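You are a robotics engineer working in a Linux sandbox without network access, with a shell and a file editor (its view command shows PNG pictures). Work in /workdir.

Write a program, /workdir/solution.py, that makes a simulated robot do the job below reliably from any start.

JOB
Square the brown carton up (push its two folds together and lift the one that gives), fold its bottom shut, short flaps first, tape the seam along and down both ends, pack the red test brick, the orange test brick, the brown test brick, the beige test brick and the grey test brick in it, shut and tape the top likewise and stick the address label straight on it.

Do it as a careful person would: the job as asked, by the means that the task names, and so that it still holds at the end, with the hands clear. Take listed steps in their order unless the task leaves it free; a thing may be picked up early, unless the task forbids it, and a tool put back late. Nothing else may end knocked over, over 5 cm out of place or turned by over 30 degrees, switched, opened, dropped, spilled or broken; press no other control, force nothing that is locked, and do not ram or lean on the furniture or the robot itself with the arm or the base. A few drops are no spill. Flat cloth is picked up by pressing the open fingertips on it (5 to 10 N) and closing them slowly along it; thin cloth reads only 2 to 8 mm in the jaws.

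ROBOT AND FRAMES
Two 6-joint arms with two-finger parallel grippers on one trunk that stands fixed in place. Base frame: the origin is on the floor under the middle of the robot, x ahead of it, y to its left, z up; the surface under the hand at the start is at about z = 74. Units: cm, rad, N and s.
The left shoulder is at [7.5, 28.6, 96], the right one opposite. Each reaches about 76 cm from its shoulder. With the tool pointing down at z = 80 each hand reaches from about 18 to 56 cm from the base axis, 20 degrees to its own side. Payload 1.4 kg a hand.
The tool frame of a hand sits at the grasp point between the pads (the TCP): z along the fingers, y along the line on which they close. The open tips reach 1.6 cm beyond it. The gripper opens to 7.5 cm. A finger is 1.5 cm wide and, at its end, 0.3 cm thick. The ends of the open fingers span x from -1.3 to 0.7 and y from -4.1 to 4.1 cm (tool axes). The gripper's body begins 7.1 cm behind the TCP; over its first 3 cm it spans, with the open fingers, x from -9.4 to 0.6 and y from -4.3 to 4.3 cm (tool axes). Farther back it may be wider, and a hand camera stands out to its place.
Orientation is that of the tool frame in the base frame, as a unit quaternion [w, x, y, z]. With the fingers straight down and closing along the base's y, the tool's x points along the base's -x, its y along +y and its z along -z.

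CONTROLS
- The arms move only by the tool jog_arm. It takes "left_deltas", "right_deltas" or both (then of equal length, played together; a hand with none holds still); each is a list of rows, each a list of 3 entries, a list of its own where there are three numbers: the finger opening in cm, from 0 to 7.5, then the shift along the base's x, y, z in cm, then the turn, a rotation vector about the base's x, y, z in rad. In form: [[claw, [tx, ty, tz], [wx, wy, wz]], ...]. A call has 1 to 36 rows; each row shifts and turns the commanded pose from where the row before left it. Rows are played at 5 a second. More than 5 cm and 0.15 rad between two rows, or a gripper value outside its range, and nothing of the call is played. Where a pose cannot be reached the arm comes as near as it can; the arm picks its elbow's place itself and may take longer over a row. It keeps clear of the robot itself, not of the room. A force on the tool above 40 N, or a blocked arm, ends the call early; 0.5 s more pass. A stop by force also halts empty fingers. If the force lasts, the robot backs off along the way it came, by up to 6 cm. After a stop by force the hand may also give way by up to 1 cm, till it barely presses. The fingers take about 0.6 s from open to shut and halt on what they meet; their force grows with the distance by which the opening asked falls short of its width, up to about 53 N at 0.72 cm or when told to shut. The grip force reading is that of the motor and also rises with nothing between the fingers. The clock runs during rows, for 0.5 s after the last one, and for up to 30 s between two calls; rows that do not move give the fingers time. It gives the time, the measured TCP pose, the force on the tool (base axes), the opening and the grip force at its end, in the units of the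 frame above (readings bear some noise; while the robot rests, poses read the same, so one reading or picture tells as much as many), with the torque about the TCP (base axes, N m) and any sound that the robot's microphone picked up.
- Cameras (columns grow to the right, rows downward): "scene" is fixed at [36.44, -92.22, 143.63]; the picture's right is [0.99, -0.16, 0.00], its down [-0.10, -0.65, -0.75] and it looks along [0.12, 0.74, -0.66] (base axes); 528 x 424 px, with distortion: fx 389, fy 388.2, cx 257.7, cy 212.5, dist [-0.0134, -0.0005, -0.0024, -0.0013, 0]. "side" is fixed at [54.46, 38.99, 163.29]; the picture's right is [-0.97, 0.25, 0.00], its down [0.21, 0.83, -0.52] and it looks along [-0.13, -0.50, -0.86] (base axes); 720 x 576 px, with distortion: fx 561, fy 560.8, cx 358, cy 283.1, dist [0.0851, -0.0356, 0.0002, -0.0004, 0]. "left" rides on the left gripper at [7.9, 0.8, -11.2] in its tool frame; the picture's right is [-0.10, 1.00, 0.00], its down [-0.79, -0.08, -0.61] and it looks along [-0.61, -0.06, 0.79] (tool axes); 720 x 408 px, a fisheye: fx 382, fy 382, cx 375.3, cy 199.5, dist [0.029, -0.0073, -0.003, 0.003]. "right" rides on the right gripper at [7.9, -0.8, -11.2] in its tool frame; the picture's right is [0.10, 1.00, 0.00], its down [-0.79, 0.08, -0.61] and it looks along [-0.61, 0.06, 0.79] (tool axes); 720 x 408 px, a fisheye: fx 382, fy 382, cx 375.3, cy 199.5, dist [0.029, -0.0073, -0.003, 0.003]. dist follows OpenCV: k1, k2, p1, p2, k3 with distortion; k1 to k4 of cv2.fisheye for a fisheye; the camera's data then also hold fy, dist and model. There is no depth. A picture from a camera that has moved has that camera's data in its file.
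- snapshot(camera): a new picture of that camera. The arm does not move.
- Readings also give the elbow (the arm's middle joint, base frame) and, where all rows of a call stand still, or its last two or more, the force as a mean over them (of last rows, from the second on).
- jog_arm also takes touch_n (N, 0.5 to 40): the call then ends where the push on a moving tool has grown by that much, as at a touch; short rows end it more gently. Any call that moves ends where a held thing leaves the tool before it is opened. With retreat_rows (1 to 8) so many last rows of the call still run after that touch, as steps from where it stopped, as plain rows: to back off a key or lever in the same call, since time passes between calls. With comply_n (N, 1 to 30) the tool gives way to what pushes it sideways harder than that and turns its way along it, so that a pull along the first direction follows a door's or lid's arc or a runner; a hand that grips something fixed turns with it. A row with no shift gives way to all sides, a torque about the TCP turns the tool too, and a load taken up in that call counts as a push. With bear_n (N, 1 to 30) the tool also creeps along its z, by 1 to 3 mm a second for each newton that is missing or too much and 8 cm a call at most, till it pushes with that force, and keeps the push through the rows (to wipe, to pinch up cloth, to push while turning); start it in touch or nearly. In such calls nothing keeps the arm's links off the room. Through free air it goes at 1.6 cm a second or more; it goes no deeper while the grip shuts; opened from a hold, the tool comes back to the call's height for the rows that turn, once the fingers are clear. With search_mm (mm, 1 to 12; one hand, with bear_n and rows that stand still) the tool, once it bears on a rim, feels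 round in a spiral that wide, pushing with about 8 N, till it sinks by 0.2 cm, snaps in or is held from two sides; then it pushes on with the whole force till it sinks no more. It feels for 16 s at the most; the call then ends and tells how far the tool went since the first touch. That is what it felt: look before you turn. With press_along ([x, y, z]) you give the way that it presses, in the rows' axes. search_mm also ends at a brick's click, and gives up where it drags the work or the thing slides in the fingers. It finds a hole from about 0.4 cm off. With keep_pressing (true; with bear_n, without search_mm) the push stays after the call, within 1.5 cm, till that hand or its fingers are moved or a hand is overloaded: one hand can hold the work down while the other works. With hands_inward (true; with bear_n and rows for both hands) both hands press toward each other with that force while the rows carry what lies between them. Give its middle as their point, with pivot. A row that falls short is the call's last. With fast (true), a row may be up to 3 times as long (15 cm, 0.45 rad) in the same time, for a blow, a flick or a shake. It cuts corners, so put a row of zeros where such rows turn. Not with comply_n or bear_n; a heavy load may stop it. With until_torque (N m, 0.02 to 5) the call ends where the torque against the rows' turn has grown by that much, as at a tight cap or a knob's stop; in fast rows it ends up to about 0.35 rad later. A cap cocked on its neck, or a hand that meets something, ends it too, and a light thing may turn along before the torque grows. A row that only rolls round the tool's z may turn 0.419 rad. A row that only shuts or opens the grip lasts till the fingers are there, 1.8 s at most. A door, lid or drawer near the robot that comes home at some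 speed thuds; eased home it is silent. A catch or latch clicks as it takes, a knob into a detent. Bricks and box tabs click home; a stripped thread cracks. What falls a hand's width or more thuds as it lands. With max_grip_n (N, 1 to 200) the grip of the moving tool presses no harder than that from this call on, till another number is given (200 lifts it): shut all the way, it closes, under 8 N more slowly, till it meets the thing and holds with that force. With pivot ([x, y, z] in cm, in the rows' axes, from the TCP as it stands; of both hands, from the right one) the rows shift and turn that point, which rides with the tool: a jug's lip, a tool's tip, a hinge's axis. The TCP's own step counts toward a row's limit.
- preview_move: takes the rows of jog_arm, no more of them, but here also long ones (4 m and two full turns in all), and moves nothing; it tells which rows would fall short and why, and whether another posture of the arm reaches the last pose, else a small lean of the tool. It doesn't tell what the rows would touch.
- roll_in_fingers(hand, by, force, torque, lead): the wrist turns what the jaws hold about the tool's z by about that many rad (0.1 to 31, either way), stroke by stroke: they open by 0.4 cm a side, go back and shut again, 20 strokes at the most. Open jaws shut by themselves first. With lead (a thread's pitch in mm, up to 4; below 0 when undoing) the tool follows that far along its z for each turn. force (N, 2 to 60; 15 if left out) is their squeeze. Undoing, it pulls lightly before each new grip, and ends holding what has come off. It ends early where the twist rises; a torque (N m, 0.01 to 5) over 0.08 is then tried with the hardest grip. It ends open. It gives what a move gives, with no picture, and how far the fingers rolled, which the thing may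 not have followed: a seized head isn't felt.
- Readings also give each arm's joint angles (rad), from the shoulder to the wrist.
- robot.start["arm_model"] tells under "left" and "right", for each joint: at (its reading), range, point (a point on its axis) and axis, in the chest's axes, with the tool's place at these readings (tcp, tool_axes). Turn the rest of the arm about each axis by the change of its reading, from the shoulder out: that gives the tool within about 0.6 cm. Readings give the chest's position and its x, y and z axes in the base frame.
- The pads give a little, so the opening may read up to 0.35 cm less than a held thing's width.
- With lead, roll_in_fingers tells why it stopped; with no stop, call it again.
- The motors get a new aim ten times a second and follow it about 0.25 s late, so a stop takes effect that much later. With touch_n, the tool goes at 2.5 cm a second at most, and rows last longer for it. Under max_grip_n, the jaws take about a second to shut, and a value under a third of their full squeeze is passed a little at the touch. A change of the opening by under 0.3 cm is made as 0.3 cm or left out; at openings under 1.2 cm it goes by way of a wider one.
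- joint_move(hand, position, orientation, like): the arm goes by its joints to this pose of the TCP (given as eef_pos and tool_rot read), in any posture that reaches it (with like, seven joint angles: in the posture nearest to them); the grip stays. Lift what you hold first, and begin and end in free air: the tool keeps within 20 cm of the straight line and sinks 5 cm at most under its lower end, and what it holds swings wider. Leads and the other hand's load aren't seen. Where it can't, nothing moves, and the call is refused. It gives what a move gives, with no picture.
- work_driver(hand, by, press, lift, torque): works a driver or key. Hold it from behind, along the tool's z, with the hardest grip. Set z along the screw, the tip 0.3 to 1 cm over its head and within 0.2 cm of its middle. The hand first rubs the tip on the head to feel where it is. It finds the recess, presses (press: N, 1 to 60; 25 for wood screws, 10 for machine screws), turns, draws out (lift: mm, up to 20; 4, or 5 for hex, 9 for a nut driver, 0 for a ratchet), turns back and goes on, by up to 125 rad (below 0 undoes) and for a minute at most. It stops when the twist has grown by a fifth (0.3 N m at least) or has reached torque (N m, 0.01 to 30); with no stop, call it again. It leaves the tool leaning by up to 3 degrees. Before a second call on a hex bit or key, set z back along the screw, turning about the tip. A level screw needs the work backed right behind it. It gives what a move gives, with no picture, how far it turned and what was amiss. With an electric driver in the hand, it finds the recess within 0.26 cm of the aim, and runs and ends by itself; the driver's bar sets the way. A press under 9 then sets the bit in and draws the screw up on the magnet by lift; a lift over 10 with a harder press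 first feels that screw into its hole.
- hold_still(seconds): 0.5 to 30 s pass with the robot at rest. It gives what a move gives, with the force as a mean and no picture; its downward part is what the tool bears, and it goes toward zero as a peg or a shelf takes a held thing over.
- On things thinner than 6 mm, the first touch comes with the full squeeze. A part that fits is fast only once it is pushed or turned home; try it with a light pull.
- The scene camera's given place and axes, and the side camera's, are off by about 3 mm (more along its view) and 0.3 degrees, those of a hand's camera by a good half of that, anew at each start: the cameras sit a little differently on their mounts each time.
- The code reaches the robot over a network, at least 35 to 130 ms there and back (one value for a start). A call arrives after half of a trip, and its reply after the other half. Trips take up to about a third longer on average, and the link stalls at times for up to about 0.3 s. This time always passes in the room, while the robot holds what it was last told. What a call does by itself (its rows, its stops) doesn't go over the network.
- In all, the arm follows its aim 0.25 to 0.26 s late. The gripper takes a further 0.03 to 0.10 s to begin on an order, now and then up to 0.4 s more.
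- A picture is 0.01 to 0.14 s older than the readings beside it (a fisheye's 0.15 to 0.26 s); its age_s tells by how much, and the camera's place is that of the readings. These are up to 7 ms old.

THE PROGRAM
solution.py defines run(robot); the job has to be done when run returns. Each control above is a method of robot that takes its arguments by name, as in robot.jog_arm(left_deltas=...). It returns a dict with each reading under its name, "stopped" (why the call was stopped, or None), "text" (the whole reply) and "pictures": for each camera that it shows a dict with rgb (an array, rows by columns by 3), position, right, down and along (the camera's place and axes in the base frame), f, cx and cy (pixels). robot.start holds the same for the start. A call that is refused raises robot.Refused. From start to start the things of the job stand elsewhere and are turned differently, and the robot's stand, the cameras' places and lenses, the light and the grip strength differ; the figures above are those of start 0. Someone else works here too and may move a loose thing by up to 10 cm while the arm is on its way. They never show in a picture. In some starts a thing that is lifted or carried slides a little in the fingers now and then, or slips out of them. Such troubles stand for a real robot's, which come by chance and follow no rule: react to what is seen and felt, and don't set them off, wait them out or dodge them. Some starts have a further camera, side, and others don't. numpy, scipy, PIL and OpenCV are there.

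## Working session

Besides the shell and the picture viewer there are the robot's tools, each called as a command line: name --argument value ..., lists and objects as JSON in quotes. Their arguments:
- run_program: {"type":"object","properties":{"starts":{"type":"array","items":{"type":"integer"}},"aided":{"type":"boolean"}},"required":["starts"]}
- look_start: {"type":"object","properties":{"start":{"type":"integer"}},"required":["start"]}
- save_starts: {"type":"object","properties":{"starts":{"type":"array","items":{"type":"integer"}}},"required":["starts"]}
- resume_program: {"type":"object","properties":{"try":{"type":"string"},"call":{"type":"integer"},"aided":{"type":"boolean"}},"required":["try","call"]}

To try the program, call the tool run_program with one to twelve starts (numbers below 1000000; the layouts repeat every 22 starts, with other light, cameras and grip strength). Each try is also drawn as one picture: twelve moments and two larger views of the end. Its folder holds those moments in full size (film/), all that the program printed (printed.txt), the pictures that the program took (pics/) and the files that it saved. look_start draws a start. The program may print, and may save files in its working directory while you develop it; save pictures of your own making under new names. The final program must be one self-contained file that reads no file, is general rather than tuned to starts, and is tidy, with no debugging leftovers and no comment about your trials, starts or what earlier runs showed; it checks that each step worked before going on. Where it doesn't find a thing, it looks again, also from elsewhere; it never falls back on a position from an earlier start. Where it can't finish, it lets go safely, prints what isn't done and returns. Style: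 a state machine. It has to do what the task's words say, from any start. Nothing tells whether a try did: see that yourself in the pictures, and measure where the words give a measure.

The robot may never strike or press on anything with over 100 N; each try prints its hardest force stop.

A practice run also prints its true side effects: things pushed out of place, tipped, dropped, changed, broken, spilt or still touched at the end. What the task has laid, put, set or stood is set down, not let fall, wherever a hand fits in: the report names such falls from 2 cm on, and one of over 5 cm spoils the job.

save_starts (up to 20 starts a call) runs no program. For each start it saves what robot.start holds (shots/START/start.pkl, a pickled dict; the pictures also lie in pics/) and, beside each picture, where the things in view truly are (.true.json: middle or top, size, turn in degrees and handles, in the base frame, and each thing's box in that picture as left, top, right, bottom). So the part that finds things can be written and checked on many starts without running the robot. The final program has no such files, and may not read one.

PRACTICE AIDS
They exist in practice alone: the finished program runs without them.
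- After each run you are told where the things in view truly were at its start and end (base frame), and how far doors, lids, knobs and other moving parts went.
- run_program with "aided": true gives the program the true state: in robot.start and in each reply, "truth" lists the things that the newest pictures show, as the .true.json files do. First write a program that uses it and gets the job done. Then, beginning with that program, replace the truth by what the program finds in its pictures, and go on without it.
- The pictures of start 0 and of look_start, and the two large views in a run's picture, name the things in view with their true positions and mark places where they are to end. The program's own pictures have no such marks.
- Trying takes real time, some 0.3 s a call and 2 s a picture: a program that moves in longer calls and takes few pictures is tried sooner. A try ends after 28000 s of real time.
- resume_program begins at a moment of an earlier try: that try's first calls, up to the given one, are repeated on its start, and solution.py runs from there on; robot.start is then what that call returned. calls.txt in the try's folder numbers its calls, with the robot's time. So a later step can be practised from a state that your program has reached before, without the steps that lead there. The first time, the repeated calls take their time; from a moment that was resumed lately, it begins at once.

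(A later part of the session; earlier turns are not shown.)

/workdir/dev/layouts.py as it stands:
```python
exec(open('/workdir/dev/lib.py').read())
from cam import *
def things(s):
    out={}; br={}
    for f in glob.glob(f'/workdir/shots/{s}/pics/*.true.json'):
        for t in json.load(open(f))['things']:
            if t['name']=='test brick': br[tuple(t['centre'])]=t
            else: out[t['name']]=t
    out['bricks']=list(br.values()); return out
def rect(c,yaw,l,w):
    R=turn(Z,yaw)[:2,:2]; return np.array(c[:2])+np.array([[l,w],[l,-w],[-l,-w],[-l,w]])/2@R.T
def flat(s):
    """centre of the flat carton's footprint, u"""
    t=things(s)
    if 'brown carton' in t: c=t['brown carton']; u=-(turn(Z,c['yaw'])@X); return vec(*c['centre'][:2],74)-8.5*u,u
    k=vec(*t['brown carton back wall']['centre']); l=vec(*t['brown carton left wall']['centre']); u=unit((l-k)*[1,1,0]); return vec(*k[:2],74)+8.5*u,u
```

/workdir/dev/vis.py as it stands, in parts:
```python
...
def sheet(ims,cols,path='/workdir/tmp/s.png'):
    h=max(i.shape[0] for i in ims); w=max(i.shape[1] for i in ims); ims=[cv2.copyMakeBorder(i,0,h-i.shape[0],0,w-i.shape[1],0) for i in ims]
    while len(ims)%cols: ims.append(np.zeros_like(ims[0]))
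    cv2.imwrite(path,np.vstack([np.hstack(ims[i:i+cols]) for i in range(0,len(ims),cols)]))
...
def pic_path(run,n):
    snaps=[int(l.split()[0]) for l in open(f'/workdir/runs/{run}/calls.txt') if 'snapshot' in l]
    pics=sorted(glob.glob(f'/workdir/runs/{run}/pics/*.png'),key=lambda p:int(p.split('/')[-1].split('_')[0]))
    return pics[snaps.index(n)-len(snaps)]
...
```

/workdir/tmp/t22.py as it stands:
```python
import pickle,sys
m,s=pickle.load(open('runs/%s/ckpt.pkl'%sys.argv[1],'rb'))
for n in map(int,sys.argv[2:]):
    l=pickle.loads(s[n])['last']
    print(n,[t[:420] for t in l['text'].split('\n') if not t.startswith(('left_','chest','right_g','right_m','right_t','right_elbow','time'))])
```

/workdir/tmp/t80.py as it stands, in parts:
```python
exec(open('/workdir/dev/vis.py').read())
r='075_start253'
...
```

```bash
cd /workdir && cat src/h_flaps.py
```

```text
CREASE = 45
DRIFT = vec(-1.3, -1.6, 4)  # how the carton gives while its short flaps are creased
CORNER = 5.5  # the opening with which the left hand fits round the carton's edge


def on_flap(out, angle, radius, lift=0.0):
    """A point over a flap's outer face and that face's normal, in the carton's frame.

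    out is the way that the flap's wall faces; angle is 0 for an open flap and 90 for a shut one."""
    hinge = LONG * out if out[0] else SHORT * out - 0.4 * Z
    fold = turn(np.cross(out, Z), angle)
    return hinge + fold @ (radius * Z + lift * out), fold @ out


def at_end_walls(axis, left, right, squeeze=9.0, gap=0.0):
    """Commands for the closed fingertips to squeeze the end walls along the y of a frame; left and right are headings."""
    poses = {"right": (-1, heading(*right) @ turn(Z, 30)), "left": (1, heading(*left) @ turn(Z, 20))}
    return {hand: ARMS[hand].lean(axis * tip(R, (0, side * (LENGTH / 2 + 0.55 + gap), 0)), axis.R @ vec(0, -side * squeeze, 0.07 * squeeze))
            for hand, (side, R) in poses.items()}


def in_step(*steps):
    return {hand: [step[hand] for step in steps] for hand in HANDS}


class Folding(Squaring):
    """Folding the upper flaps of the standing carton."""

    @property
    def box(self):
        return rim(self.upright, self.carton.numbers)

    def at(self, hand, R, point, force=(0, 0, 0)):
        """The command that holds the fingertips at a point of the carton, pushing with a force."""
        return ARMS[hand].lean(self.box * tip(R, point), self.box.R @ vec(*force))

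    def bearing(self, force):
        """The command with which the left hand bears on the carton with a force, or with as much of it as the soft arm
        allows: an arm that trails its command by more than 9 cm counts as blocked."""
        commands = (ARMS["left"].lean(self.rest, self.box.R @ vec(*force) * share) for share in 0.97 ** np.arange(70))
        return next((command for command in commands if command.gap(self.rig.pose("left"))[0] < 8.0), self.rest)

    def bear_down(self, pose, *force):
        """Makes the left fingertips bear on the carton from where they are read to be."""
        self.rest = pose.shifted(self.rig.pose("left")(TIP) - pose(TIP))
        self.brace(*force)

    def brace(self, *force):
        if not self.rig.move(left=self.bearing(force), speed=1.2, rest=2):
            raise Setback("the left hand could not bear on the carton", "seek_carton")

    def ready(self, claws, hover, unfold=False):
        """Takes the hands to their poses by the standing carton, hover(), and follows it if it is seen to stand elsewhere."""
        for _ in range(3):
            before, poses = self.box, hover()
            for hand, pose in poses.items():
                self.travel(hand, pose, claws[hand])
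            self.rig.settle(**poses)
            if not self.look(self.carton, "scene", *poses, count=60, unfold=unfold):
                break
            distance, angle = before.gap(self.box)
            if distance < 2 and angle < 7:
                return
        raise Setback("the carton was not where it had been", "seek_carton")

    def check_place(self, distance=4.5, angle=11):
        if self.tries < 3 and np.greater(on_table(self.carton.numbers).gap(on_table(self.work_place)), (distance, angle)).any():
            raise Setback("the carton has strayed from the work place", "shift_carton")

    def squeeze_ends(self, tips):
        """Takes the carton between the closed fingertips; tips(squeeze, gap) gives the commands for both hands."""
        rig = self.rig
        for hand, pose in tips(0, 3).items():
            self.travel(hand, pose, 0)
        rig.settle(**tips(0, 3))
        rig.move(**in_step(tips(0), tips(9)), speed=0.7, spin=3, rest=2)
        span = np.linalg.norm(rig.pose("left")(TIP) - rig.pose("right")(TIP))
        self.note("squeezed %.1f" % span, ["scene"])
        if abs(span - LENGTH - 1) > 2.5:
            raise Setback("the carton is not between the fingertips", "seek_carton")

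    def shift_carton(self):
        """Slides the carton back to the work place. One whose walls can still shear is drawn by a flap instead."""
        if not self.upright and self.carton.numbers[7] < 50:
            return "crease_flaps"

        def tips(squeeze, gap=0.0):
            return at_end_walls(self.box * Pose((-5.5, 0, -4.5)), (-100, 32), (20, 26), squeeze, gap)

        self.squeeze_ends(tips)
        self.carton.numbers[:3] = self.work_place
        self.rig.move(**tips(9), speed=0.8, spin=2, rest=3)
        self.rig.move(**in_step(tips(0), tips(0, 3)), speed=1)
        self.inspect()
        return self.broken_off

    def poke(self, hand, side, angle, push=0.0, lift=0.5):
        """The closed fingertips on the short flap at the left (side 1) or the right (side -1)."""
        point, normal = on_flap(side * Y, angle, 6.5, lift)
        if hand == "left":
            R = heading(-88, 24, -X)
        elif side < 0:
            R = plumb(np.interp(angle, [0, 90, 148], [32, 18, 10]), np.interp(angle, [0, 90, 153], [5, -16, -24]))
        else:
            R = plumb(np.interp(angle, [40, 90, 148], [25, 18, 10]), np.interp(angle, [40, 90, 148], [-18, -5, 8]))
        return self.at(hand, R, point, -push * normal)

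    def by_right_flap(self, angle, radius=5.0, down=0.0):
        """The right hand with the right short flap between its fingers."""
        R = turn(-X, angle) @ turn(Y, -25) @ frame(-Z, -X)
        pose = self.at("right", R, on_flap(-Y, angle, radius)[0], (0, 0, -down))
        return pose.turned(turn(Z, self.carton.numbers[3] - 90), self.box(-SHORT * Y))

    def crease_flaps(self):
        """The open tube shears away from a push. So the right hand pinches its short flap, draws the carton by it to the
        work place and bends it in, which wedges the walls square; then the left hand bends the other one as far."""
        rig, (_, at_left, _, at_right) = self.rig, np.minimum(self.carton.numbers[4:], CREASE)
        self.ready({"left": OPEN, "right": 5}, lambda: {"left": VIEW_CARTON["left"], "right": self.by_right_flap(at_right, 11)})
        rig.move(right=[self.by_right_flap(at_right, radius) for radius in (10, 5)], speed=1.2)
        rig.grip("right", 0)
        self.note("pinched %.2f" % rig.width("right"))
        if rig.width("right") < 0.12:
            raise Setback("the short flap is not in the fingers", "seek_carton")
        self.carton.numbers[:4] = *(self.work_place - DRIFT), 90
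        rig.move(right=self.by_right_flap(at_right, down=0.3), speed=1, spin=3)
        rig.move(right=[self.by_right_flap(angle, down=1.5) for angle in np.linspace(at_right, CREASE + 3, 5)], speed=1, spin=4, rest=2)
        self.note("rolled")
        self.travel("left", self.poke("left", 1, at_left, lift=4.5), 0)
        rig.move(left=[self.poke("left", 1, angle, 3.5) for angle in np.linspace(at_left, CREASE, 4)], speed=1, rest=4)
        self.note("creased")
        rig.move(left=self.poke("left", 1, 24, lift=4), right=[self.by_right_flap(angle, down=0.5) for angle in (34, 24)], speed=1.2, spin=4)
        rig.grip("right", 4)
        rig.move(right=self.by_right_flap(24, 11), speed=2)
        self.carton.numbers[[0, 1, 2, 5, 7]] = *self.work_place, 24, 24

    def short_flaps(self):
        """Folds both short flaps in together, then each in turn far past shut, so that they stay down."""
        rig, deepest = self.rig, (136, 136) if self.upright else (153, 147)
        _, at_left, _, at_right = np.minimum(self.carton.numbers[4:], 40)
        self.ready({"left": 0, "right": 0}, lambda: {"right": self.poke("right", -1, at_right, lift=4), "left": self.poke("left", 1, at_left, lift=4)})
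        self.check_place()
        sweep = [(a, f) for a, f in ((-10, 0), (0, 0), (15, 3), (30, 4), (50, 4), (70, 4), (88, 3)) if a > min(at_left, at_right) - 8]
        rig.move(left=[self.poke("left", 1, a, f) for a, f in sweep], right=[self.poke("right", -1, a, f) for a, f in sweep], speed=1)
        self.note("both")
        rig.move(right=[self.poke("right", -1, a, 4) for a in (110, 125, deepest[0])], speed=1)
        rig.wait(8)
        self.note("right over")
        rig.move(right=[self.poke("right", -1, a) for a in (120, 90, 65)], left=[self.poke("left", 1, a) for a in (70, 45, 25)], speed=1.5)
        back = self.at("left", heading(-88, 14, -X), (0, LENGTH / 2 + 0.5, -3))
        rig.move(left=[self.poke("left", 1, 0, lift=4), back.shifted(2 * self.box.R[:, 1]), back])
        rig.move(right=[self.poke("right", 1, 40, lift=5), self.poke("right", 1, 40)])
        rig.move(right=[self.poke("right", 1, a, 4) for a in (65, 90, 110, 125, deepest[1])], speed=1)
        rig.wait(8)
        self.note("left over")
        rig.move(right=[self.poke("right", 1, a) for a in (120, 90, 65)], speed=1.5)
        rig.move(right=rig.aim["right"].shifted(9 * Z), left=back.shifted(6 * self.box.R[:, 1] + 5 * Z))
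        self.carton.numbers[[5, 7]] = self.carton.expected[[5, 7]] = 82
        self.inspect()
        if self.carton.numbers[[5, 7]].min() < 45:
            raise Setback("the short flaps do not stay down")

    def on_near(self, across, height, dip, force=(0, 0, 0)):
        return self.at("right", heading(12, dip), (across, -3, height), force)

    def on_far(self, angle, lead=0, force=(0, 0, 0), along=8.0):
        """The left hand with the far flap between its fingers, rolled ahead of it by lead degrees."""
        return self.at("left", turn(-Y, angle + lead) @ heading(-90, 20), on_flap(X, angle, 7)[0] + along * Y, force)

    def over_short_flaps(self, height, push=0.0):
        """The right hand across both short flaps: its fingertips on the left one and the corner of its body on the right one."""
        return self.at("right", plumb(5, 45), (-3.4, 6, height), (0, 0, -push))

    def roll_far_flap(self, *angles, lead=0, rest=2):
        self.rig.move(left=[self.on_far(angle, lead, (0, 0, -1)) for angle in angles], speed=1, spin=5, rest=rest)

    def pinch_far_flap(self, angle):
        rig = self.rig
        self.ready({"left": OPEN, "right": 0}, lambda: {"right": self.on_near(-13, 8, 45), "left": self.on_far(angle, along=16)})
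        self.check_place()
        rig.move(left=self.on_far(angle), speed=1.5)
        rig.move(left=self.on_far(angle, force=(0, 0, -1)), claws={"left": 0}, rest=3)
        self.note("pinched %.2f" % rig.width("left"))
        if not 0.12 < rig.width("left") < 0.8:
            raise Setback("the far flap is not in the fingers", "seek_carton")

    def start_far_flap(self):
        """Short flaps that stand a little high jam the long ones. They are held down till the far flap is over them."""
        rig = self.rig
        self.travel("right", self.over_short_flaps(11))
        rig.move(right=[self.over_short_flaps(2.5)], speed=1.5, rest=0)
        rig.move(right=[self.over_short_flaps(-0.8), self.over_short_flaps(-0.8, 5)], speed=0.8, rest=2)
        self.note("bridged", ["left"])
        self.roll_far_flap(20, 40, 52, lead=6)
        self.note("started w%.2f" % rig.width("left"))
        rig.move(right=self.over_short_flaps(11), speed=2)
        if rig.width("left") > 0.8:
            raise Setback("the far flap does not give", "seek_carton")

    def fold_near_flap(self, far, firm):
        """The right fingertips push the near flap shut, against the left hand's pinch, and stay on it."""
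        rig = self.rig
        self.travel("right", self.on_near(-12, 7.3, 45))
        self.roll_far_flap(far)
        held = rig.pose("left").inv() * self.box
        for steps in (((-9, 7.3, 45, 2, 0), (-5.5, 6.5, 45, 6, 2), (-3, 4, 50, 4, 5)), ((-3, 0.3, 55, 0, 8),)):
            rig.move(right=[self.on_near(across, height, dip, (ahead * firm, 0, -down)) for across, height, dip, ahead, down in steps],
                     left=[self.on_far(far, force=(-ahead * firm, 0, -1)) for *_, ahead, _ in steps], speed=1, rest=2)
            pinch = (self.box * held.inv())(TIP)
            box = self.box.turned(turn(Z, wrap(yaw_of(rig.pose("left") * held) - yaw_of(self.box))), pinch)
            self.carton.numbers[:3] = *(box.p + rig.pose("left")(TIP) - pinch)[:2], yaw_of(box)
            self.note("follow %s tip %s" % (self.carton.numbers[:3].round(1), self.box.inv()(rig.pose("right")(TIP)).round(1)))
            if self.box.inv()(rig.pose("right")(TIP))[0] < -7:
                raise Setback("the near flap does not give", "seek_carton" if self.upright else "short_flaps")

    def long_flaps(self):
        """Creases both long flaps, which then stay more than half shut."""
        rig, (far, near) = self.rig, np.minimum(self.carton.numbers[[4, 6]], 55)
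        if min(far, near) > 35:
            return
        self.pinch_far_flap(far)
        if far < 25 and self.upright:
            self.start_far_flap()
            far = 48
        far = far if far > 25 else 0
        self.fold_near_flap(far, near < 25)
        self.roll_far_flap(*(angle for angle in (20, 40, 60, 72) if angle > far), lead=6, rest=15)
        self.note("far 72")
        self.roll_far_flap(58, 48, rest=1)
        rig.grip("left", 3)
        rig.move(left=self.on_far(48, along=17), speed=1.5)
        rig.move(right=[self.on_near(-5, 6, 50), self.on_near(-9, 11, 50)], speed=2)
        self.carton.numbers[[4, 6]] = 50

    def astride(self, height, push=0.0):
        """The right fingertips on either side of the seam."""
        return self.at("right", plumb(0, -12 - 1.8 * height), (0, -8, height), (0, 0, -push))

    def at_corner(self, gap, height, force=(0, 0, 0)):
        """The left hand round the upper left edge: one fingertip across the seam and the other against the end wall."""
        R = heading(-90, 46) @ turn(Z, -90)
        reach = CORNER / 2 * np.abs(R[:, 1])
        return self.at("left", R, vec(-0.5, LENGTH / 2 + gap, BOARD / 2 + height) - reach, force)

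    def shut_flaps(self):
        """The right hand presses both long flaps shut, and the left one takes them over."""
        rig = self.rig
        self.ready({"left": CORNER, "right": OPEN}, lambda: {"left": self.at_corner(7, 5), "right": self.astride(9.5)}, unfold=True)
        if self.carton.numbers[[4, 6]].min() < 35:
            raise Setback("the long flaps stand open", "long_flaps")
        self.check_place(2.5, 4)
        steps = ((7.5, 0, OPEN), (6, 0, OPEN), (4.5, 0, OPEN), *zip(np.linspace(3.6, 0.2, 9), np.linspace(1, 14, 9), np.linspace(OPEN, 3.5, 9)))
        rig.play({"right": [(self.astride(height, push), claw) for height, push, claw in (*steps, *steps[-1:] * 5)]})
        self.note("astride %s" % self.box.inv()(rig.pose("right")(TIP)).round(1))
        if abs(self.box.inv()(rig.pose("right")(TIP))[2]) > 1.6:
            raise Setback("the long flaps do not go shut", "seek_carton")
        self.carton.numbers[4:] = 90
        self.ready({"left": CORNER}, lambda: {"left": self.at_corner(3, 2.5)})
        rig.move(left=[self.at_corner(1, 1.3), self.at_corner(0, 1.3, (0, -2.5, 0)), self.at_corner(0, 0, (0, -2.5, -4))], speed=0.6, rest=2)
        self.note("corner %s" % (self.box.R.T @ (rig.pose("left")(TIP) - self.at_corner(0, 0)(TIP))).round(1))
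        if np.linalg.norm(rig.pose("left")(TIP) - self.at_corner(0, 0)(TIP)) > 1.6:
            raise Setback("the left hand missed the carton's edge", "seek_carton")
        self.bear_down(self.at_corner(0, 0), 0, -2.5, -11)
        self.holding = True
        rig.move(right=[self.astride(0), self.astride(7)], speed=1.5)
        self.travel("right", VIEW_CARTON["right"], OPEN)
        seen = self.look(self.carton, "scene", *HANDS, count=60)
        self.note("held %s" % self.box.inv()(rig.pose("left")(TIP)).round(1))
        if not seen or self.carton.numbers[[4, 6]].min() < 70:
            raise Setback("the left hand does not hold both long flaps", "seek_carton")
```

```bash
cd /workdir && dev/ol 077_start265 220 432 603; echo; dev/ol 077_start280 220 586 646
```

```text
== pack t942 from #432 real 1541 cpu 59
== short_flaps t942 from #432 real 1541 cpu 59
   look [(437, 'scene'), (438, 'right'), (439, 'left')] (True,) True 195/230 [ 44.7 -24.8  34.3  92.3  -0.7  -8.    3.3  -1.3] moved [-0.1  0.   0.1]
   TRUE #440 both ltf 75; lw 88; rtf 85; carton [53.3, -19.2, 79.2] yaw -56.0 tilt 90
   TRUE #442 right over ltf 75; lw 88; rtf 133; carton [53.3, -19.2, 79.2] yaw -56.0 tilt 90
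   TRUE #447 left over ltf 20; lw 88; carton [53.3, -19.2, 79.2] yaw -56.0 tilt 90
   look [(453, 'scene'), (454, 'left'), (455, 'right')] (True,) True 272/298 [ 45.4 -25.   32.3  93.5  -2.2  82.    0.7  66.1] moved [ 0.7 -0.2 -2.1]
   TRUE #455 inspected ltf 20; lw 88; rtf 80; carton [53.3, -19.2, 79.2] yaw -56.0 tilt 90
== long_flaps t1008 from #455 real 1631 cpu 62
   look [(459, 'scene'), (460, 'right'), (461, 'left')] (True,) True 211/271 [ 45.4 -24.9  32.2  93.1  -1.1  82.   -0.4  67.2] moved [-0.   0.1 -0. ]
   TRUE #463 pinched 0.26 ftf -3; ltf 29; lw 88; rtf 80; carton [53.4, -19.2, 79.2] yaw -56.0 tilt 90
   TRUE #466 bridged ftf -3; ltf 29; lw 88; rtf 123; carton [53.4, -19.2, 79.2] yaw -57.0 tilt 90
#468 t1035 jog l p[ 43.9 -15.7  95. ] F[-1. 11. 17.] w2.21 the right forearm leant on something, up to 8 N
   TRUE #468 started w2.21 ftf -4; ltf 31; lw 92; rtf 130; carton [52.6, -21.6, 83.4] yaw -52.0 tilt 105
#469 t1037 jog r p[ 40.7 -22.5  95.7] F[10. -3. -0.] w0.00 the right forearm leant on something, up to 7 N
long_flaps: the far flap does not give
== seek_carton t1043 from #473 real 1707 cpu 63
   look [(477, 'scene'), (478, 'left'), (479, 'right')] (True,) True 249/270 [ 43.7 -28.5  48.9  89.1  -5.7  82.   -0.4  65.2] moved [-1.7 -3.6 16.7]
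== long_flaps t1053 from #479 real 1721 cpu 65
   look [(484, 'scene'), (485, 'right'), (486, 'left')] (True,) True 216/279 [ 43.4 -28.6  49.4  88.7  -3.9  82.    0.5  64.4] moved [-0.3 -0.1  0.6]
long_flaps: the carton has strayed from the work place
== shift_carton t1063 from #486 real 1734 cpu 66
   TRUE #486 travel right -2.3 via 0 ftf -3; ltf 25; lw 92; rtf 96; carton [50.4, -21.4, 79.2] yaw -40.0 tilt 90
   TRUE #487 travel left -2.2 via 0 ftf -3; ltf 25; lw 92; rtf 96; carton [50.4, -21.4, 79.2] yaw -39.0 tilt 90
   TRUE #491 squeezed 24.7 ltf 25; lw 92; rtf 93; carton [50.4, -21.4, 79.2] yaw -39.0 tilt 90
   look [(498, 'scene'), (499, 'left'), (500, 'right')] (True,) True 258/300 [ 43.2 -26.7  35.1  89.1  -4.8  82.    2.   56.2] moved [-0.3 -0.7  2.1]
   TRUE #500 inspected ftf -3; ltf 25; lw 92; rtf 80; carton [51.3, -21.1, 79.2] yaw -53.0 tilt 90
== long_flaps t1093 from #500 real 1781 cpu 69
   look [(505, 'scene'), (506, 'right'), (507, 'left')] (True,) True 209/266 [ 43.2 -26.7  35.7  88.7  -3.8  82.    2.9  56.9] moved [-0.1 -0.   0.6]
   TRUE #509 pinched 0.26 ftf -4; ltf 29; lw 92; rtf 80; carton [51.4, -21.1, 79.2] yaw -54.0 tilt 90
   TRUE #512 bridged ftf -4; ltf 29; lw 92; rtf 124; carton [51.4, -21.1, 79.2] yaw -54.0 tilt 90
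#514 t1120 jog l p[ 40.8 -17.9  93.8] F[-4. 13. 13.] w2.01 the right forearm leant on something, up to 5 N
   TRUE #514 started w2.01 ftf 4; ltf 33; lw 92; rtf 123; carton [50.3, -23.3, 82.0] yaw -46.0 tilt 100
long_flaps: the far flap does not give
== seek_carton t1128 from #519 real 1851 cpu 70
   look [(523, 'scene'), (524, 'left'), (525, 'right')] (True,) True 252/301 [ 43.3 -29.3  45.1  89.3  -2.9   2.2   1.8  66. ] moved [ 0.1 -2.6  9.4]
== long_flaps t1139 from #525 real 1866 cpu 72
   look [(529, 'scene'), (530, 'right'), (531, 'left')] (True,) True 225/276 [ 43.1 -29.5  45.8  88.6  -2.   -0.2   3.1  61.8] moved [-0.2 -0.2  0.8]
   TRUE #533 pinched 0.26 ltf 29; lw 92; rtf 97; carton [50.4, -22.6, 79.2] yaw -44.0 tilt 90
#536 t1160 jog r p[ 38.5 -27.7  93. ] F[ 2. -1.  1.] w0.00 stopped in row 2 (right hand): the force on the tool passed its limit at 42 N (the readings are from after the stop); the commanded pose is now the measured one
   TRUE #537 bridged ftf -3; ltf 29; lw 92; rtf 80; carton [50.9, -22.2, 79.2] yaw -41.0 tilt 90
   TRUE #539 started w1.25 ftf 4; ltf 33; lw 92; rtf 80; carton [49.6, -25.9, 85.9] yaw -39.0 tilt 115
long_flaps: the far flap does not give
== seek_carton t1170 from #542 real 1931 cpu 74
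   look [(546, 'scene'), (547, 'left'), (548, 'right')] (True,) True 290/309 [ 43.6 -33.4  60.   89.3  -3.3   7.6   1.2  59.7] moved [ 0.5 -4.  14.1]
== long_flaps t1181 from #548 real 1948 cpu 76
   look [(552, 'scene'), (553, 'right'), (554, 'left')] (True,) True 247/264 [ 43.2 -33.4  60.2  88.6  -2.1  21.1   1.   53.8] moved [-0.4  0.   0.2]
   TRUE #556 pinched 0.26 ltf 29; lw 92; rtf 80; carton [49.0, -25.2, 79.2] yaw -30.0 tilt 90
   TRUE #559 bridged ltf 29; lw 92; rtf 112; carton [49.0, -25.2, 79.2] yaw -30.0 tilt 90
   TRUE #561 started w0.59 ltf 30; lw 92; rtf 127; carton [48.1, -28.5, 85.3] yaw -30.0 tilt 112
   TRUE #565 follow [ 43.2 -33.8  59.9] tip [-2.1 -3.3  4.4] ltf 30; lw 92; rtf 98; carton [47.8, -29.0, 86.0] yaw -28.0 tilt 115
   TRUE #566 follow [ 43.9 -33.2  61.9] tip [-5.1 -2.3 -1.6] ktf -3; ltf 30; rtf 98; carton [48.0, -28.8, 85.5] yaw -26.0 tilt 113
   TRUE #567 far 72 ltf 31; rtf 97; carton [46.9, -29.2, 87.7] yaw -22.0 tilt 121
== shut_flaps t1238 from #571 real 2108 cpu 80
   TRUE #571 travel left 0.6 via 1 ltf 20; lw 92; rtf 80; carton [43.6, -25.9, 79.3] yaw -4.0 tilt 90
   TRUE #573 travel right -0.1 via 0 ltf 20; lw 92; rtf 80; carton [43.5, -26.0, 79.3] yaw -4.0 tilt 90
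   look [(576, 'scene'), (577, 'left'), (578, 'right')] (True,) True 284/297 [ 41.2 -35.6  86.6  87.8   0.   14.2  -0.5  49.4] moved [-2.7 -2.4 24.7]
   TRUE #578 travel left -11.1 via 0 ltf 20; lw 92; rtf 80; carton [43.3, -26.1, 79.3] yaw -3.0 tilt 90
   TRUE #579 travel left -11.1 via 0 ltf 20; lw 92; rtf 80; carton [42.5, -27.3, 79.3] yaw 2.0 tilt 90
   TRUE #580 travel left -11.1 via 0 ltf 20; lw 92; rtf 80; carton [42.5, -27.3, 79.3] yaw 2.0 tilt 90
shut_flaps: the left arm did not get through
== shut_flaps t1267 from #583 real 2147 cpu 88
   TRUE #583 travel left -11.1 via 0 ltf 20; lw 92; rtf 80; carton [42.5, -27.3, 79.3] yaw 2.0 tilt 90
   TRUE #584 travel left -11.1 via 0 ltf 20; lw 92; rtf 80; carton [42.5, -27.3, 79.3] yaw 2.0 tilt 90
   TRUE #585 travel left -11.1 via 0 ltf 20; lw 92; rtf 80; carton [42.5, -27.3, 79.3] yaw 2.0 tilt 90
shut_flaps: the left arm did not get through
== shut_flaps t1272 from #588 real 2154 cpu 89
   TRUE #588 travel left -11.1 via 0 ltf 20; lw 92; rtf 80; carton [42.5, -27.3, 79.3] yaw 2.0 tilt 90
   TRUE #589 travel left -11.1 via 0 ltf 20; lw 92; rtf 80; carton [42.5, -27.3, 79.3] yaw 2.0 tilt 90
   TRUE #590 travel left -11.1 via 0 ltf 20; lw 92; rtf 80; carton [42.5, -27.3, 79.3] yaw 2.0 tilt 90
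shut_flaps: the left arm did not get through
== shut_flaps t1277 from #593 real 2160 cpu 90
   TRUE #593 travel left -11.1 via 0 ltf 20; lw 92; rtf 80; carton [42.5, -27.3, 79.3] yaw 2.0 tilt 90
   TRUE #594 travel left -11.1 via 0 ltf 20; lw 92; rtf 80; carton [42.5, -27.3, 79.3] yaw 2.0 tilt 90
   TRUE #595 travel left -11.1 via 0 ltf 20; lw 92; rtf 80; carton [42.5, -27.3, 79.3] yaw 2.0 tilt 90
shut_flaps: the left arm did not get through
== shut_flaps t1282 from #598 real 2168 cpu 92
   TRUE #598 travel left -11.1 via 0 ltf 20; lw 92; rtf 80; carton [42.5, -27.3, 79.3] yaw 2.0 tilt 90
   TRUE #599 travel left -11.1 via 0 ltf 20; lw 92; rtf 80; carton [42.5, -27.3, 79.3] yaw 2.0 tilt 90
   TRUE #600 travel left -11.1 via 0 ltf 20; lw 92; rtf 80; carton [42.5, -27.3, 79.3] yaw 2.0 tilt 90
shut_flaps: the left arm did not get through
== END shut_flaps #603

== pack t1284 from #586 real 2081 cpu 77
== short_flaps t1284 from #586 real 2081 cpu 77
   look [(591, 'scene'), (592, 'right'), (593, 'left')] (True,) True 203/222 [ 44.9 -25.1  32.7  92.9  -4.3  -1.1   4.7  -1.1] moved [-0.4 -0.2  0.2]
   TRUE #594 both ltf 83; lw 88; rtf 88; carton [53.1, -20.1, 79.2] yaw -58.0 tilt 90
   TRUE #596 right over ltf 83; lw 88; rtf 133; carton [53.1, -20.1, 79.2] yaw -58.0 tilt 90
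   TRUE #601 left over ltf 133; lw 88; carton [53.1, -20.1, 79.2] yaw -58.0 tilt 90
   look [(607, 'scene'), (608, 'left'), (609, 'right')] (True,) True 309/324 [ 45.5 -25.1  30.7  93.1  -1.   78.6   0.2  66.4] moved [ 0.6  0.  -2. ]
   TRUE #609 inspected ltf 80; lw 88; rtf 80; carton [53.1, -20.1, 79.2] yaw -58.0 tilt 90
== long_flaps t1350 from #609 real 2169 cpu 81
   look [(613, 'scene'), (614, 'right'), (615, 'left')] (True,) True 247/275 [ 45.5 -25.1  30.9  92.8  -0.2  78.6   0.3  66.4] moved [-0.1 -0.   0.2]
   TRUE #617 pinched 0.25 ltf 80; lw 88; rtf 80; carton [53.2, -20.1, 79.2] yaw -59.0 tilt 90
#620 t1373 jog r p[ 39.8 -22.1  97.4] F[-4.  3.  4.] w0.00 stopped in row 7 (right hand): the force on the tool passed its limit at 47 N (the readings are from after the stop); the commanded pose is now the measured one
   TRUE #621 bridged ltf 80; lw 88; rtf 80; carton [53.0, -20.3, 79.2] yaw -60.0 tilt 90
   TRUE #623 started w1.73 ftf 19; ltf 82; lw 90; rtf 82; carton [52.7, -22.1, 81.6] yaw -57.0 tilt 98
long_flaps: the far flap does not give
== seek_carton t1384 from #628 real 2240 cpu 83
seek_carton: the right arm did not get through
== seek_carton t1399 from #637 real 2272 cpu 86
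seek_carton: the right arm did not get through
== END seek_carton #646
```

```bash
cd /workdir && cat dev/vis.py | head -130; ls runs/077_start265/pics | awk -F_ '$1>=436 && $1<=470' | grep png | tr '\n' ' '; ls runs/077_start280/pics | awk -F_ '$1>=606' | grep png| tr '\n' ' '; grep -n "^#44[0-9]\|^#6[1-4][0-9]" runs/077_start280/log.txt | tail -20 | cut -c1-250
```

```text
exec(open('/workdir/dev/layouts.py').read()); exec(open('/workdir/dev/dry.py').read().split('\n',1)[1])
import time
class FakeRig:
    def __init__(s,q,w): s.q,s.w=q,w
    def joints(s,h): return np.array(s.q[h],float)
    def width(s,h): return s.w[h]
    def pose(s,h): return ARMS[h].chain(s.joints(h)+ARMS[h].offsets)[0]
class FakeRobot:
    start={'pictures':{'scene':0,'side':0,'left':0,'right':0}}
def picture(path):
    d=json.load(open(path[:-4]+'.json')); d['rgb']=cv2.imread(path)[...,::-1].copy(); return d
def start_eyes(s):
    st=pickle.load(open(f'/workdir/shots/{s}/start.pkl','rb')); rig=FakeRig({h:np.degrees(np.delete(st[h+'_joint angles'],2)) for h in HANDS},{h:7.5 for h in HANDS})
    for a in ARMS.values(): a.calibrate(np.zeros(9))
    e=Eyes(FakeRobot,rig); return e,{n:e.develop(n,st['pictures'][n]) for n in st['pictures']}
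def overlay(shot,things,zoom=1,box=None,mask=True):
    im=shot.picture['rgb'][...,::-1].copy()
    if mask: im[shot.free<.5]=im[shot.free<.5]//2+np.uint8([60,0,60])
    x0,y0=0,0
    if box: x0,y0,x1,y1=box; im=im[y0:y1,x0:x1]
    im=cv2.resize(im,None,fx=zoom,fy=zoom,interpolation=cv2.INTER_CUBIC)
    allp=[t.parts() if hasattr(t,'parts') else t for t in things if t is not None]
    for i,parts in enumerate(allp):
        f=shot.edges(parts,[p for k,v in enumerate(allp) if k!=i for p in v],.3)
        if f is None: continue
        owner,local,n,off,w=f; P=np.array([parts[o][0](l) for o,l in zip(owner,local)]); u=shot.project(P)
        for a,o,ww,sc in zip(u,off,w,shot.scale(P)):
            good=ww>.3 and abs(o)<2.2*math.hypot(.6,.1*sc)
            cv2.circle(im,(int((a[0]-x0+.5)*zoom),int((a[1]-y0+.5)*zoom)),1,(0,255,0) if good else (0,0,255),-1)
    return im
def sheet(ims,cols,path='/workdir/tmp/s.png'):
    h=max(i.shape[0] for i in ims); w=max(i.shape[1] for i in ims); ims=[cv2.copyMakeBorder(i,0,h-i.shape[0],0,w-i.shape[1],0) for i in ims]
    while len(ims)%cols: ims.append(np.zeros_like(ims[0]))
    cv2.imwrite(path,np.vstack([np.hstack(ims[i:i+cols]) for i in range(0,len(ims),cols)]))
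def true_gun_numbers(t): return vec(*(vec(*t['handles'][0][:2])+turn(Z,t['yaw'])[:2,:2]@(12.95,2.6)),t['yaw'])
def true_flat(s):
    m,u=flat(s); c=m+8.5*u; return vec(c[0],c[1],math.degrees(math.atan2(u[1],u[0]))-90)
def true_things(s,e,shots):
    """Things at their true places; brick colours from the pictures."""
    tr=things(s); out=[Thing(flat_shape,true_flat(s))]
    for t in tr['bricks']:
        c=max(BRICK_COLOURS,key=lambda c:sum(sh.agreement(sh.probes(brick_shape(c,(*t['centre'][:2],t['yaw']))[:1],.8),np.zeros((1,3)))[0] for sh in shots))
        out.append(Thing(partial(brick_shape,c),(*t['centre'][:2],t['yaw'])))
    return out
def load_survey(s,run=52):
    data=pickle.load(open(glob.glob(f'/workdir/runs/{run:03d}_start{s}/survey.pkl')[0],'rb'))
    for a in ARMS.values(): a.calibrate(np.zeros(9))
    rig=FakeRig(None,None); rig.calibrate=lambda h,e: ARMS[h].calibrate(e)
    e=Eyes(FakeRobot,rig); shots=[]; truth={}
    for name,p,q,w,t in data:
        p['rgb']=cv2.imdecode(p['png'],1); rig.q,rig.w=q,w; shots.append(e.develop(name,p))
        for x in (t['things'] if isinstance(t,dict) else t or []): truth[(x['name'],tuple(x.get('centre',())))]=x
    return e,shots,list(truth.values())
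def true_survey(s):
    e,shots,tr=load_survey(s); e.errors,wb=pickle.load(open(f'/workdir/tmp/tcal{s}.pkl','rb'))
    for h in HANDS: ARMS[h].calibrate(e.errors[h][6:])
    for x,w in zip(shots,wb): x.wobble=w.copy(); x.pose=x.place(e.errors[x.name],x.wobble); x.mask_arms()
    return e,shots,tr
def layout(s):
    t=things(s); l=t['address label']; f=true_flat(s)
    bricks=[Block(level((*b['centre'],),b['yaw']),BRICK) for b in t['bricks']]
    feeder=Block(level((*l['centre'][:2],77.75),l['yaw']+90)*Pose((2.6,0,0)),(11.8,12,7.5))
    return level((*f[:2],TABLE),f[2]),bricks,feeder

def dry_job(s,**k):
    j,r=dry(**k); t=things(s); l=t['address label']
    j.carton=Thing(flat_shape,true_flat(s)); j.gun=Thing(gun_shape,pickle.load(open('/workdir/tmp/guns.pkl','rb'))[s]); j.gun_home=j.gun.numbers.copy(); j.label=Thing(label_shape,(*l['centre'][:2],l['yaw']+90))
    j.bricks={c:Thing(partial(brick_shape,c),(*b['centre'][:2],b['yaw'])) for c,b in zip(BRICK_COLOURS,t['bricks'])}
    j.work_place=j.find_work_place(); j.look=lambda *a,**k: True; j.holds_gun=lambda: True; r.job=j; return j,r
_P=None
def fake_shot(hand,poses,w=7.5):
    global _P
    if _P is None: _P=pickle.load(open('/workdir/shots/4/start.pkl','rb'))['pictures']
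    rig=FakeRig({h:NOMINAL[h].solve(poses[h])[0] for h in HANDS},{h:w for h in HANDS}); p=dict(_P[hand])
    if hand in HANDS:
        s=1 if hand=='left' else -1; C=poses[hand]*Pose((7.9,.8*s,-11.2),np.column_stack([(-.1*s,1,0),(-.79,-.08*s,-.61),(-.61,-.06*s,.79)]))
        p.update(position=C.p,right=C.R[:,0],down=C.R[:,1],along=C.R[:,2])
    x=Shot(hand,p,rig); x.pose=x.given; x.mask_arms(); return x
def visible(shot,parts):
    P=np.vstack([a(b.points) for a,b in parts]); return (shot.sample(shot.free,shot.project(P)[None])>.9).mean()

def dry_standing(s,upright,dy=0):
    j,r=dry_job(s,**VIEW_CARTON); j.upright=upright; j.gun.numbers=vec(*PARKING[1]); r.width=lambda h:1
    j.carton=Thing(partial(standing_shape,upright),(*(j.work_place+(0,dy,0)),90,*SPREAD),(8,15,15,15,15))
    if upright: j.bricks={}
    return j,r
def names():
    n=len(finger_balls(0)); return ['fin']*n+['body']*12+['neck']*2+['stalk']*6+['cam']+['wr0','wr1','wr2','pitch']+['fore']*6+['upper']*7
def closest(L,R,wl=0,wr=0):
    a,b=arm_balls('left',L,wl),arm_balls('right',R,wr); d=np.linalg.norm(a[:,None,:3]-b[None,:,:3],axis=2)-a[:,None,3]-b[None,:,3]; i,k=np.unravel_index(d.argmin(),d.shape); N=names(); return '%.1f %s-%s'%(d.min(),N[i],N[k])

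_H=open('/workdir/dev/harness.py').read(); _C=open('/workdir/dev/common.py').read(); exec(_C[_C.index('def freeze'):_C.index('def make_job')])
_CK={}
def state_at(run,n):
    if run not in _CK: _CK[run]=pickle.load(open(f'/workdir/runs/{run}/ckpt.pkl','rb'))[1]
    return pickle.loads(_CK[run][n])
def restore(run,n):
    st=state_at(run,n); j=Job.__new__(Job); j.__dict__.update(thaw(st['extra']['job']))
    for h in HANDS: ARMS[h].calibrate(st['extra']['arms'][h])
    rig=Rig.__new__(Rig); rig.last=st['last']; rig.claw=st['claw']; rig.aim={h:Pose(*st['aim'][h]) for h in HANDS}; j.rig=rig
    e=Eyes.__new__(Eyes); e.rig=rig; e.fixed,e.errors,e.tints=st['extra']['eyes']; j.eyes=e; j.note=lambda *a,**k: print('   note',a[0]); return j
def pic_path(run,n):
    snaps=[int(l.split()[0]) for l in open(f'/workdir/runs/{run}/calls.txt') if 'snapshot' in l]
    pics=sorted(glob.glob(f'/workdir/runs/{run}/pics/*.png'),key=lambda p:int(p.split('/')[-1].split('_')[0]))
    return pics[snaps.index(n)-len(snaps)]
def shots_at(run,*ns):
    j=restore(run,ns[0]); out=[]
    for n in ns:
        p=pic_path(run,n); out.append(j.eyes.develop(p.split('_')[-1][:-4],picture(p)))
    return j,out

def spring_force(run,n,hand,at=None):
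    """force at the fingertips from the joints' deflection, in the carton's frame"""
    j=restore(run,n); st=state_at(run,n); arm=NOMINAL[hand]; q=j.rig.joints(hand); cmd=arm.solve(Pose(*st['sent'][hand]))[0]-Rig.SAG
    tool,axes,pts=arm.chain(q); p=tool(TIP) if at is None else (tool*j.gun_grip.inv()).p; J=np.cross(axes,p-pts); dq=cmd-q
    w=1/(Rig.FRICTION*Arm.SPRINGS); F=np.linalg.lstsq(J*w[:,None],dq*Arm.SPRINGS*w,rcond=None)[0]
    return j.box.R.T@F, dq, Pose(*st['sent'][hand]).gap(j.rig.reading(hand)), j.box.R.T@j.rig.force(hand), j.box.inv()(j.rig.pose(hand)(TIP))
441_left.png 457_right.png 464_right.png 465_scene.png 469_right.png 616_right.png 623_right.png 624_scene.png 628_right.png 636_scene.png 637_right.png 638_left.png 652_scene.png 653_left.png 654_right.png 658_scene.png 659_right.png 660_left.png 667_left.png 634:#627 t1383 jog r p[ 40.5 -22.2  96.8] F[-4.  3.  0.] w2.48 stops so far: 3, the hardest at 47 N
635:#628 t1384 jog r p[ 40.5 -22.2  96.8] F[-5.  2.  0.] w2.48 right hand out of reach, approached as far as the arm can: row 1 (row 1: joint 4 at its end (1 is at the shoulder); short by 1.6 cm and 0.052 rad) // stops so far: 3, the hardest at 47 N
637:#629 t1385 jog r p[ 40.5 -22.2  96.8] F[-5.  3.  0.] w2.48 right hand out of reach, approached as far as the arm can: row 1 (row 1: joint 4 at its end (1 is at the shoulder); short by 1.1 cm and 0.035 rad) // stops so far: 3, the hardest at 47 N
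638:#630 t1386 jog r p[ 40.5 -22.2  96.8] F[-5.  2.  1.] w2.48 right hand out of reach, approached as far as the arm can: row 1 (row 1: joint 4 at its end (1 is at the shoulder); short by 1.5 cm and 0.035 rad) // stops so far: 3, the hardest at 47 N
639:#631 t1391 jog l p[ 37.5   3.  106. ] F[-1.  1. -4.] w7.45 stops so far: 3, the hardest at 47 N
640:#632 t1394 jog r p[ 41.  -22.3  96.6] F[-2.  1.  1.] w7.45 right hand out of reach, approached as far as the arm can: row 1 (row 1: joint 4 at its end (1 is at the shoulder); short by 2.9 cm and 0.07 rad) // stops so far: 3, the hardest at 47 N
641:#633 t1395 jog r p[ 41.  -22.3  96.6] F[-2.  2.  2.] w7.45 right hand out of reach, approached as far as the arm can: row 1 (row 1: joint 4 at its end (1 is at the shoulder); short by 3.2 cm and 0.087 rad) // stops so far: 3, the hardest at 47 N
642:#634 t1397 jog r p[ 41.  -22.3  96.6] F[-2.  2.  2.] w7.45 right hand out of reach, approached as far as the arm can: row 1 (row 1: joint 4 at its end (1 is at the shoulder); short by 3.3 cm and 0.087 rad) // stops so far: 3, the hardest at 47 N
644:#635 t1398 jog r p[ 41.  -22.3  96.6] F[-2.  1.  2.] w7.45 right hand out of reach, approached as far as the arm can: row 1 (row 1: joint 4 at its end (1 is at the shoulder); short by 0.4 cm and 0.035 rad) // stops so far: 3, the hardest at 47 N
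645:#636 t1398 jog r p[ 41.  -22.3  96.6] F[-2.  2.  2.] w7.45 stops so far: 3, the hardest at 47 N
646:#637 t1399 jog r p[ 41.  -22.3  96.6] F[-2.  2.  2.] w7.45 right hand out of reach, approached as far as the arm can: row 1 (row 1: joint 4 at its end (1 is at the shoulder); short by 1.2 cm and 0.035 rad) // stops so far: 3, the hardest at 47 N
648:#638 t1400 jog r p[ 41.  -22.3  96.6] F[-2.  2.  2.] w7.45 right hand out of reach, approached as far as the arm can: row 1 (row 1: joint 4 at its end (1 is at the shoulder); short by 1.7 cm and 0.035 rad) // stops so far: 3, the hardest at 47 N
649:#639 t1401 jog r p[ 41.  -22.3  96.6] F[-1.  2.  2.] w7.45 right hand out of reach, approached as far as the arm can: row 1 (row 1: joint 4 at its end (1 is at the shoulder); short by 1.5 cm and 0.035 rad) // stops so far: 3, the hardest at 47 N
650:#640 t1402 jog l p[ 35.6   3.  108.3] F[ 3. -1.  2.] w7.45 stops so far: 3, the hardest at 47 N
651:#641 t1404 jog r p[ 41.  -22.3  96.6] F[-2.  2.  2.] w7.45 right hand out of reach, approached as far as the arm can: row 1 (row 1: joint 4 at its end (1 is at the shoulder); short by 2.8 cm and 0.07 rad) // stops so far: 3, the hardest at 47 N
652:#642 t1406 jog r p[ 41.  -22.2  96.6] F[-2.  2.  2.] w7.45 right hand out of reach, approached as far as the arm can: row 1 (row 1: joint 4 at its end (1 is at the shoulder); short by 3.1 cm and 0.087 rad) // stops so far: 3, the hardest at 47 N
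653:#643 t1408 jog r p[ 41.  -22.2  96.6] F[-1.  2.  3.] w7.45 right hand out of reach, approached as far as the arm can: row 1 (row 1: joint 4 at its end (1 is at the shoulder); short by 3.3 cm and 0.087 rad) // stops so far: 3, the hardest at 47 N
655:#644 t1409 jog r p[ 41.  -22.2  96.6] F[-2.  3.  2.] w7.45 right hand out of reach, approached as far as the arm can: row 1 (row 1: joint 4 at its end (1 is at the shoulder); short by 0.4 cm and 0.035 rad) // stops so far: 3, the hardest at 47 N
656:#645 t1410 jog r p[ 41.  -22.2  96.6] F[-1.  2.  2.] w7.45 stops so far: 3, the hardest at 47 N
657:#646 t1411 jog r p[ 41.  -22.2  96.6] F[-2.  2.  1.] w7.45 right hand out of reach, approached as far as the arm can: row 1 (row 1: joint 4 at its end (1 is at the shoulder); short by 1.2 cm and 0.035 rad) // stops so far: 3, the hardest at 47 N
```

```bash
cd /workdir && cat > tmp/t81.py <<'E'
exec(open('/workdir/dev/vis.py').read())
import sys
run=sys.argv[1]; ims=[]
for n in map(int,sys.argv[2:]):
    p=pic_path(run,n); im=cv2.imread(p)
    if 'scene' in p: im=cv2.resize(im[60:330,100:460],None,fx=2,fy=2,interpolation=cv2.INTER_CUBIC)
    cv2.putText(im,str(n),(5,20),0,.7,(0,255,255),2); ims.append(im)
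sheet(ims,2 if len(ims)<5 else 3)
E
python3 tmp/t81.py 077_start265 437 438 439 453 454 455; sed -n '/^== short_flaps t942/,/^== long_flaps t1008/p' runs/077_start265/log.txt | cut -c1-260; python3 tmp/t22.py 077_start280 618 619 620 | cut -c1-300
```

```text
== short_flaps t942 from #432 real 1541 cpu 59
   look [(437, 'scene'), (438, 'right'), (439, 'left')] (True,) True 195/230 [ 44.7 -24.8  34.3  92.3  -0.7  -8.    3.3  -1.3] moved [-0.1  0.   0.1]
   TRUE #440 both lbf 90; ltf 75; lw 88; rbf 90; rtf 85; carton [53.3, -19.2, 79.2] yaw -56.0 tilt 90
   TRUE #442 right over kbf 90; ltf 75; lw 88; rbf 90; rtf 133; carton [53.3, -19.2, 79.2] yaw -56.0 tilt 90
   TRUE #447 left over kbf 90; fbf 90; lbf 90; ltf 20; lw 88; carton [53.3, -19.2, 79.2] yaw -56.0 tilt 90
   look [(453, 'scene'), (454, 'left'), (455, 'right')] (True,) True 272/298 [ 45.4 -25.   32.3  93.5  -2.2  82.    0.7  66.1] moved [ 0.7 -0.2 -2.1]
   TRUE #455 inspected ltf 20; lw 88; rtf 80; carton [53.3, -19.2, 79.2] yaw -56.0 tilt 90; pe gun [42.1, -62.4, 76.9] yaw 30.0 tilt 0
== long_flaps t1008 from #455 real 1631 cpu 62
618 ['right_eef_pos: [40.74, -22.77, 97.53]', 'right_wrist_force: [-0.1, -0.5, 1.7]', 'right_joint angles: [-0.194, 0.583, 0.0, 1.435, 1.473, 0.829, 0.888]', "right joints allow a turn about the tool's z of: [1.047, -2.967]", 'stops so far: 2, the hardest at 40 N']
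619 ['right_eef_pos: [41.09, -22.81, 96.24]', 'right_wrist_force: [-3.9, -0.7, 27.2]', 'right_joint angles: [-0.185, 0.754, 0.0, 1.269, 1.656, 0.845, 0.845]', "right joints allow a turn about the tool's z of: [1.222, -2.967]", 'stops so far: 2, the hardest at 40 N']
620 ['right_eef_pos: [39.78, -22.08, 97.35]', 'right_wrist_force: [-4.1, 2.8, 3.9]', 'right_joint angles: [-0.188, 0.661, 0.0, 1.405, 1.62, 0.805, 0.946]', "right joints allow a turn about the tool's z of: [0.0, 0.0]", 'stops so far: 3, the hardest at 47 N', 'stopped in row 7 (right hand): the force
```

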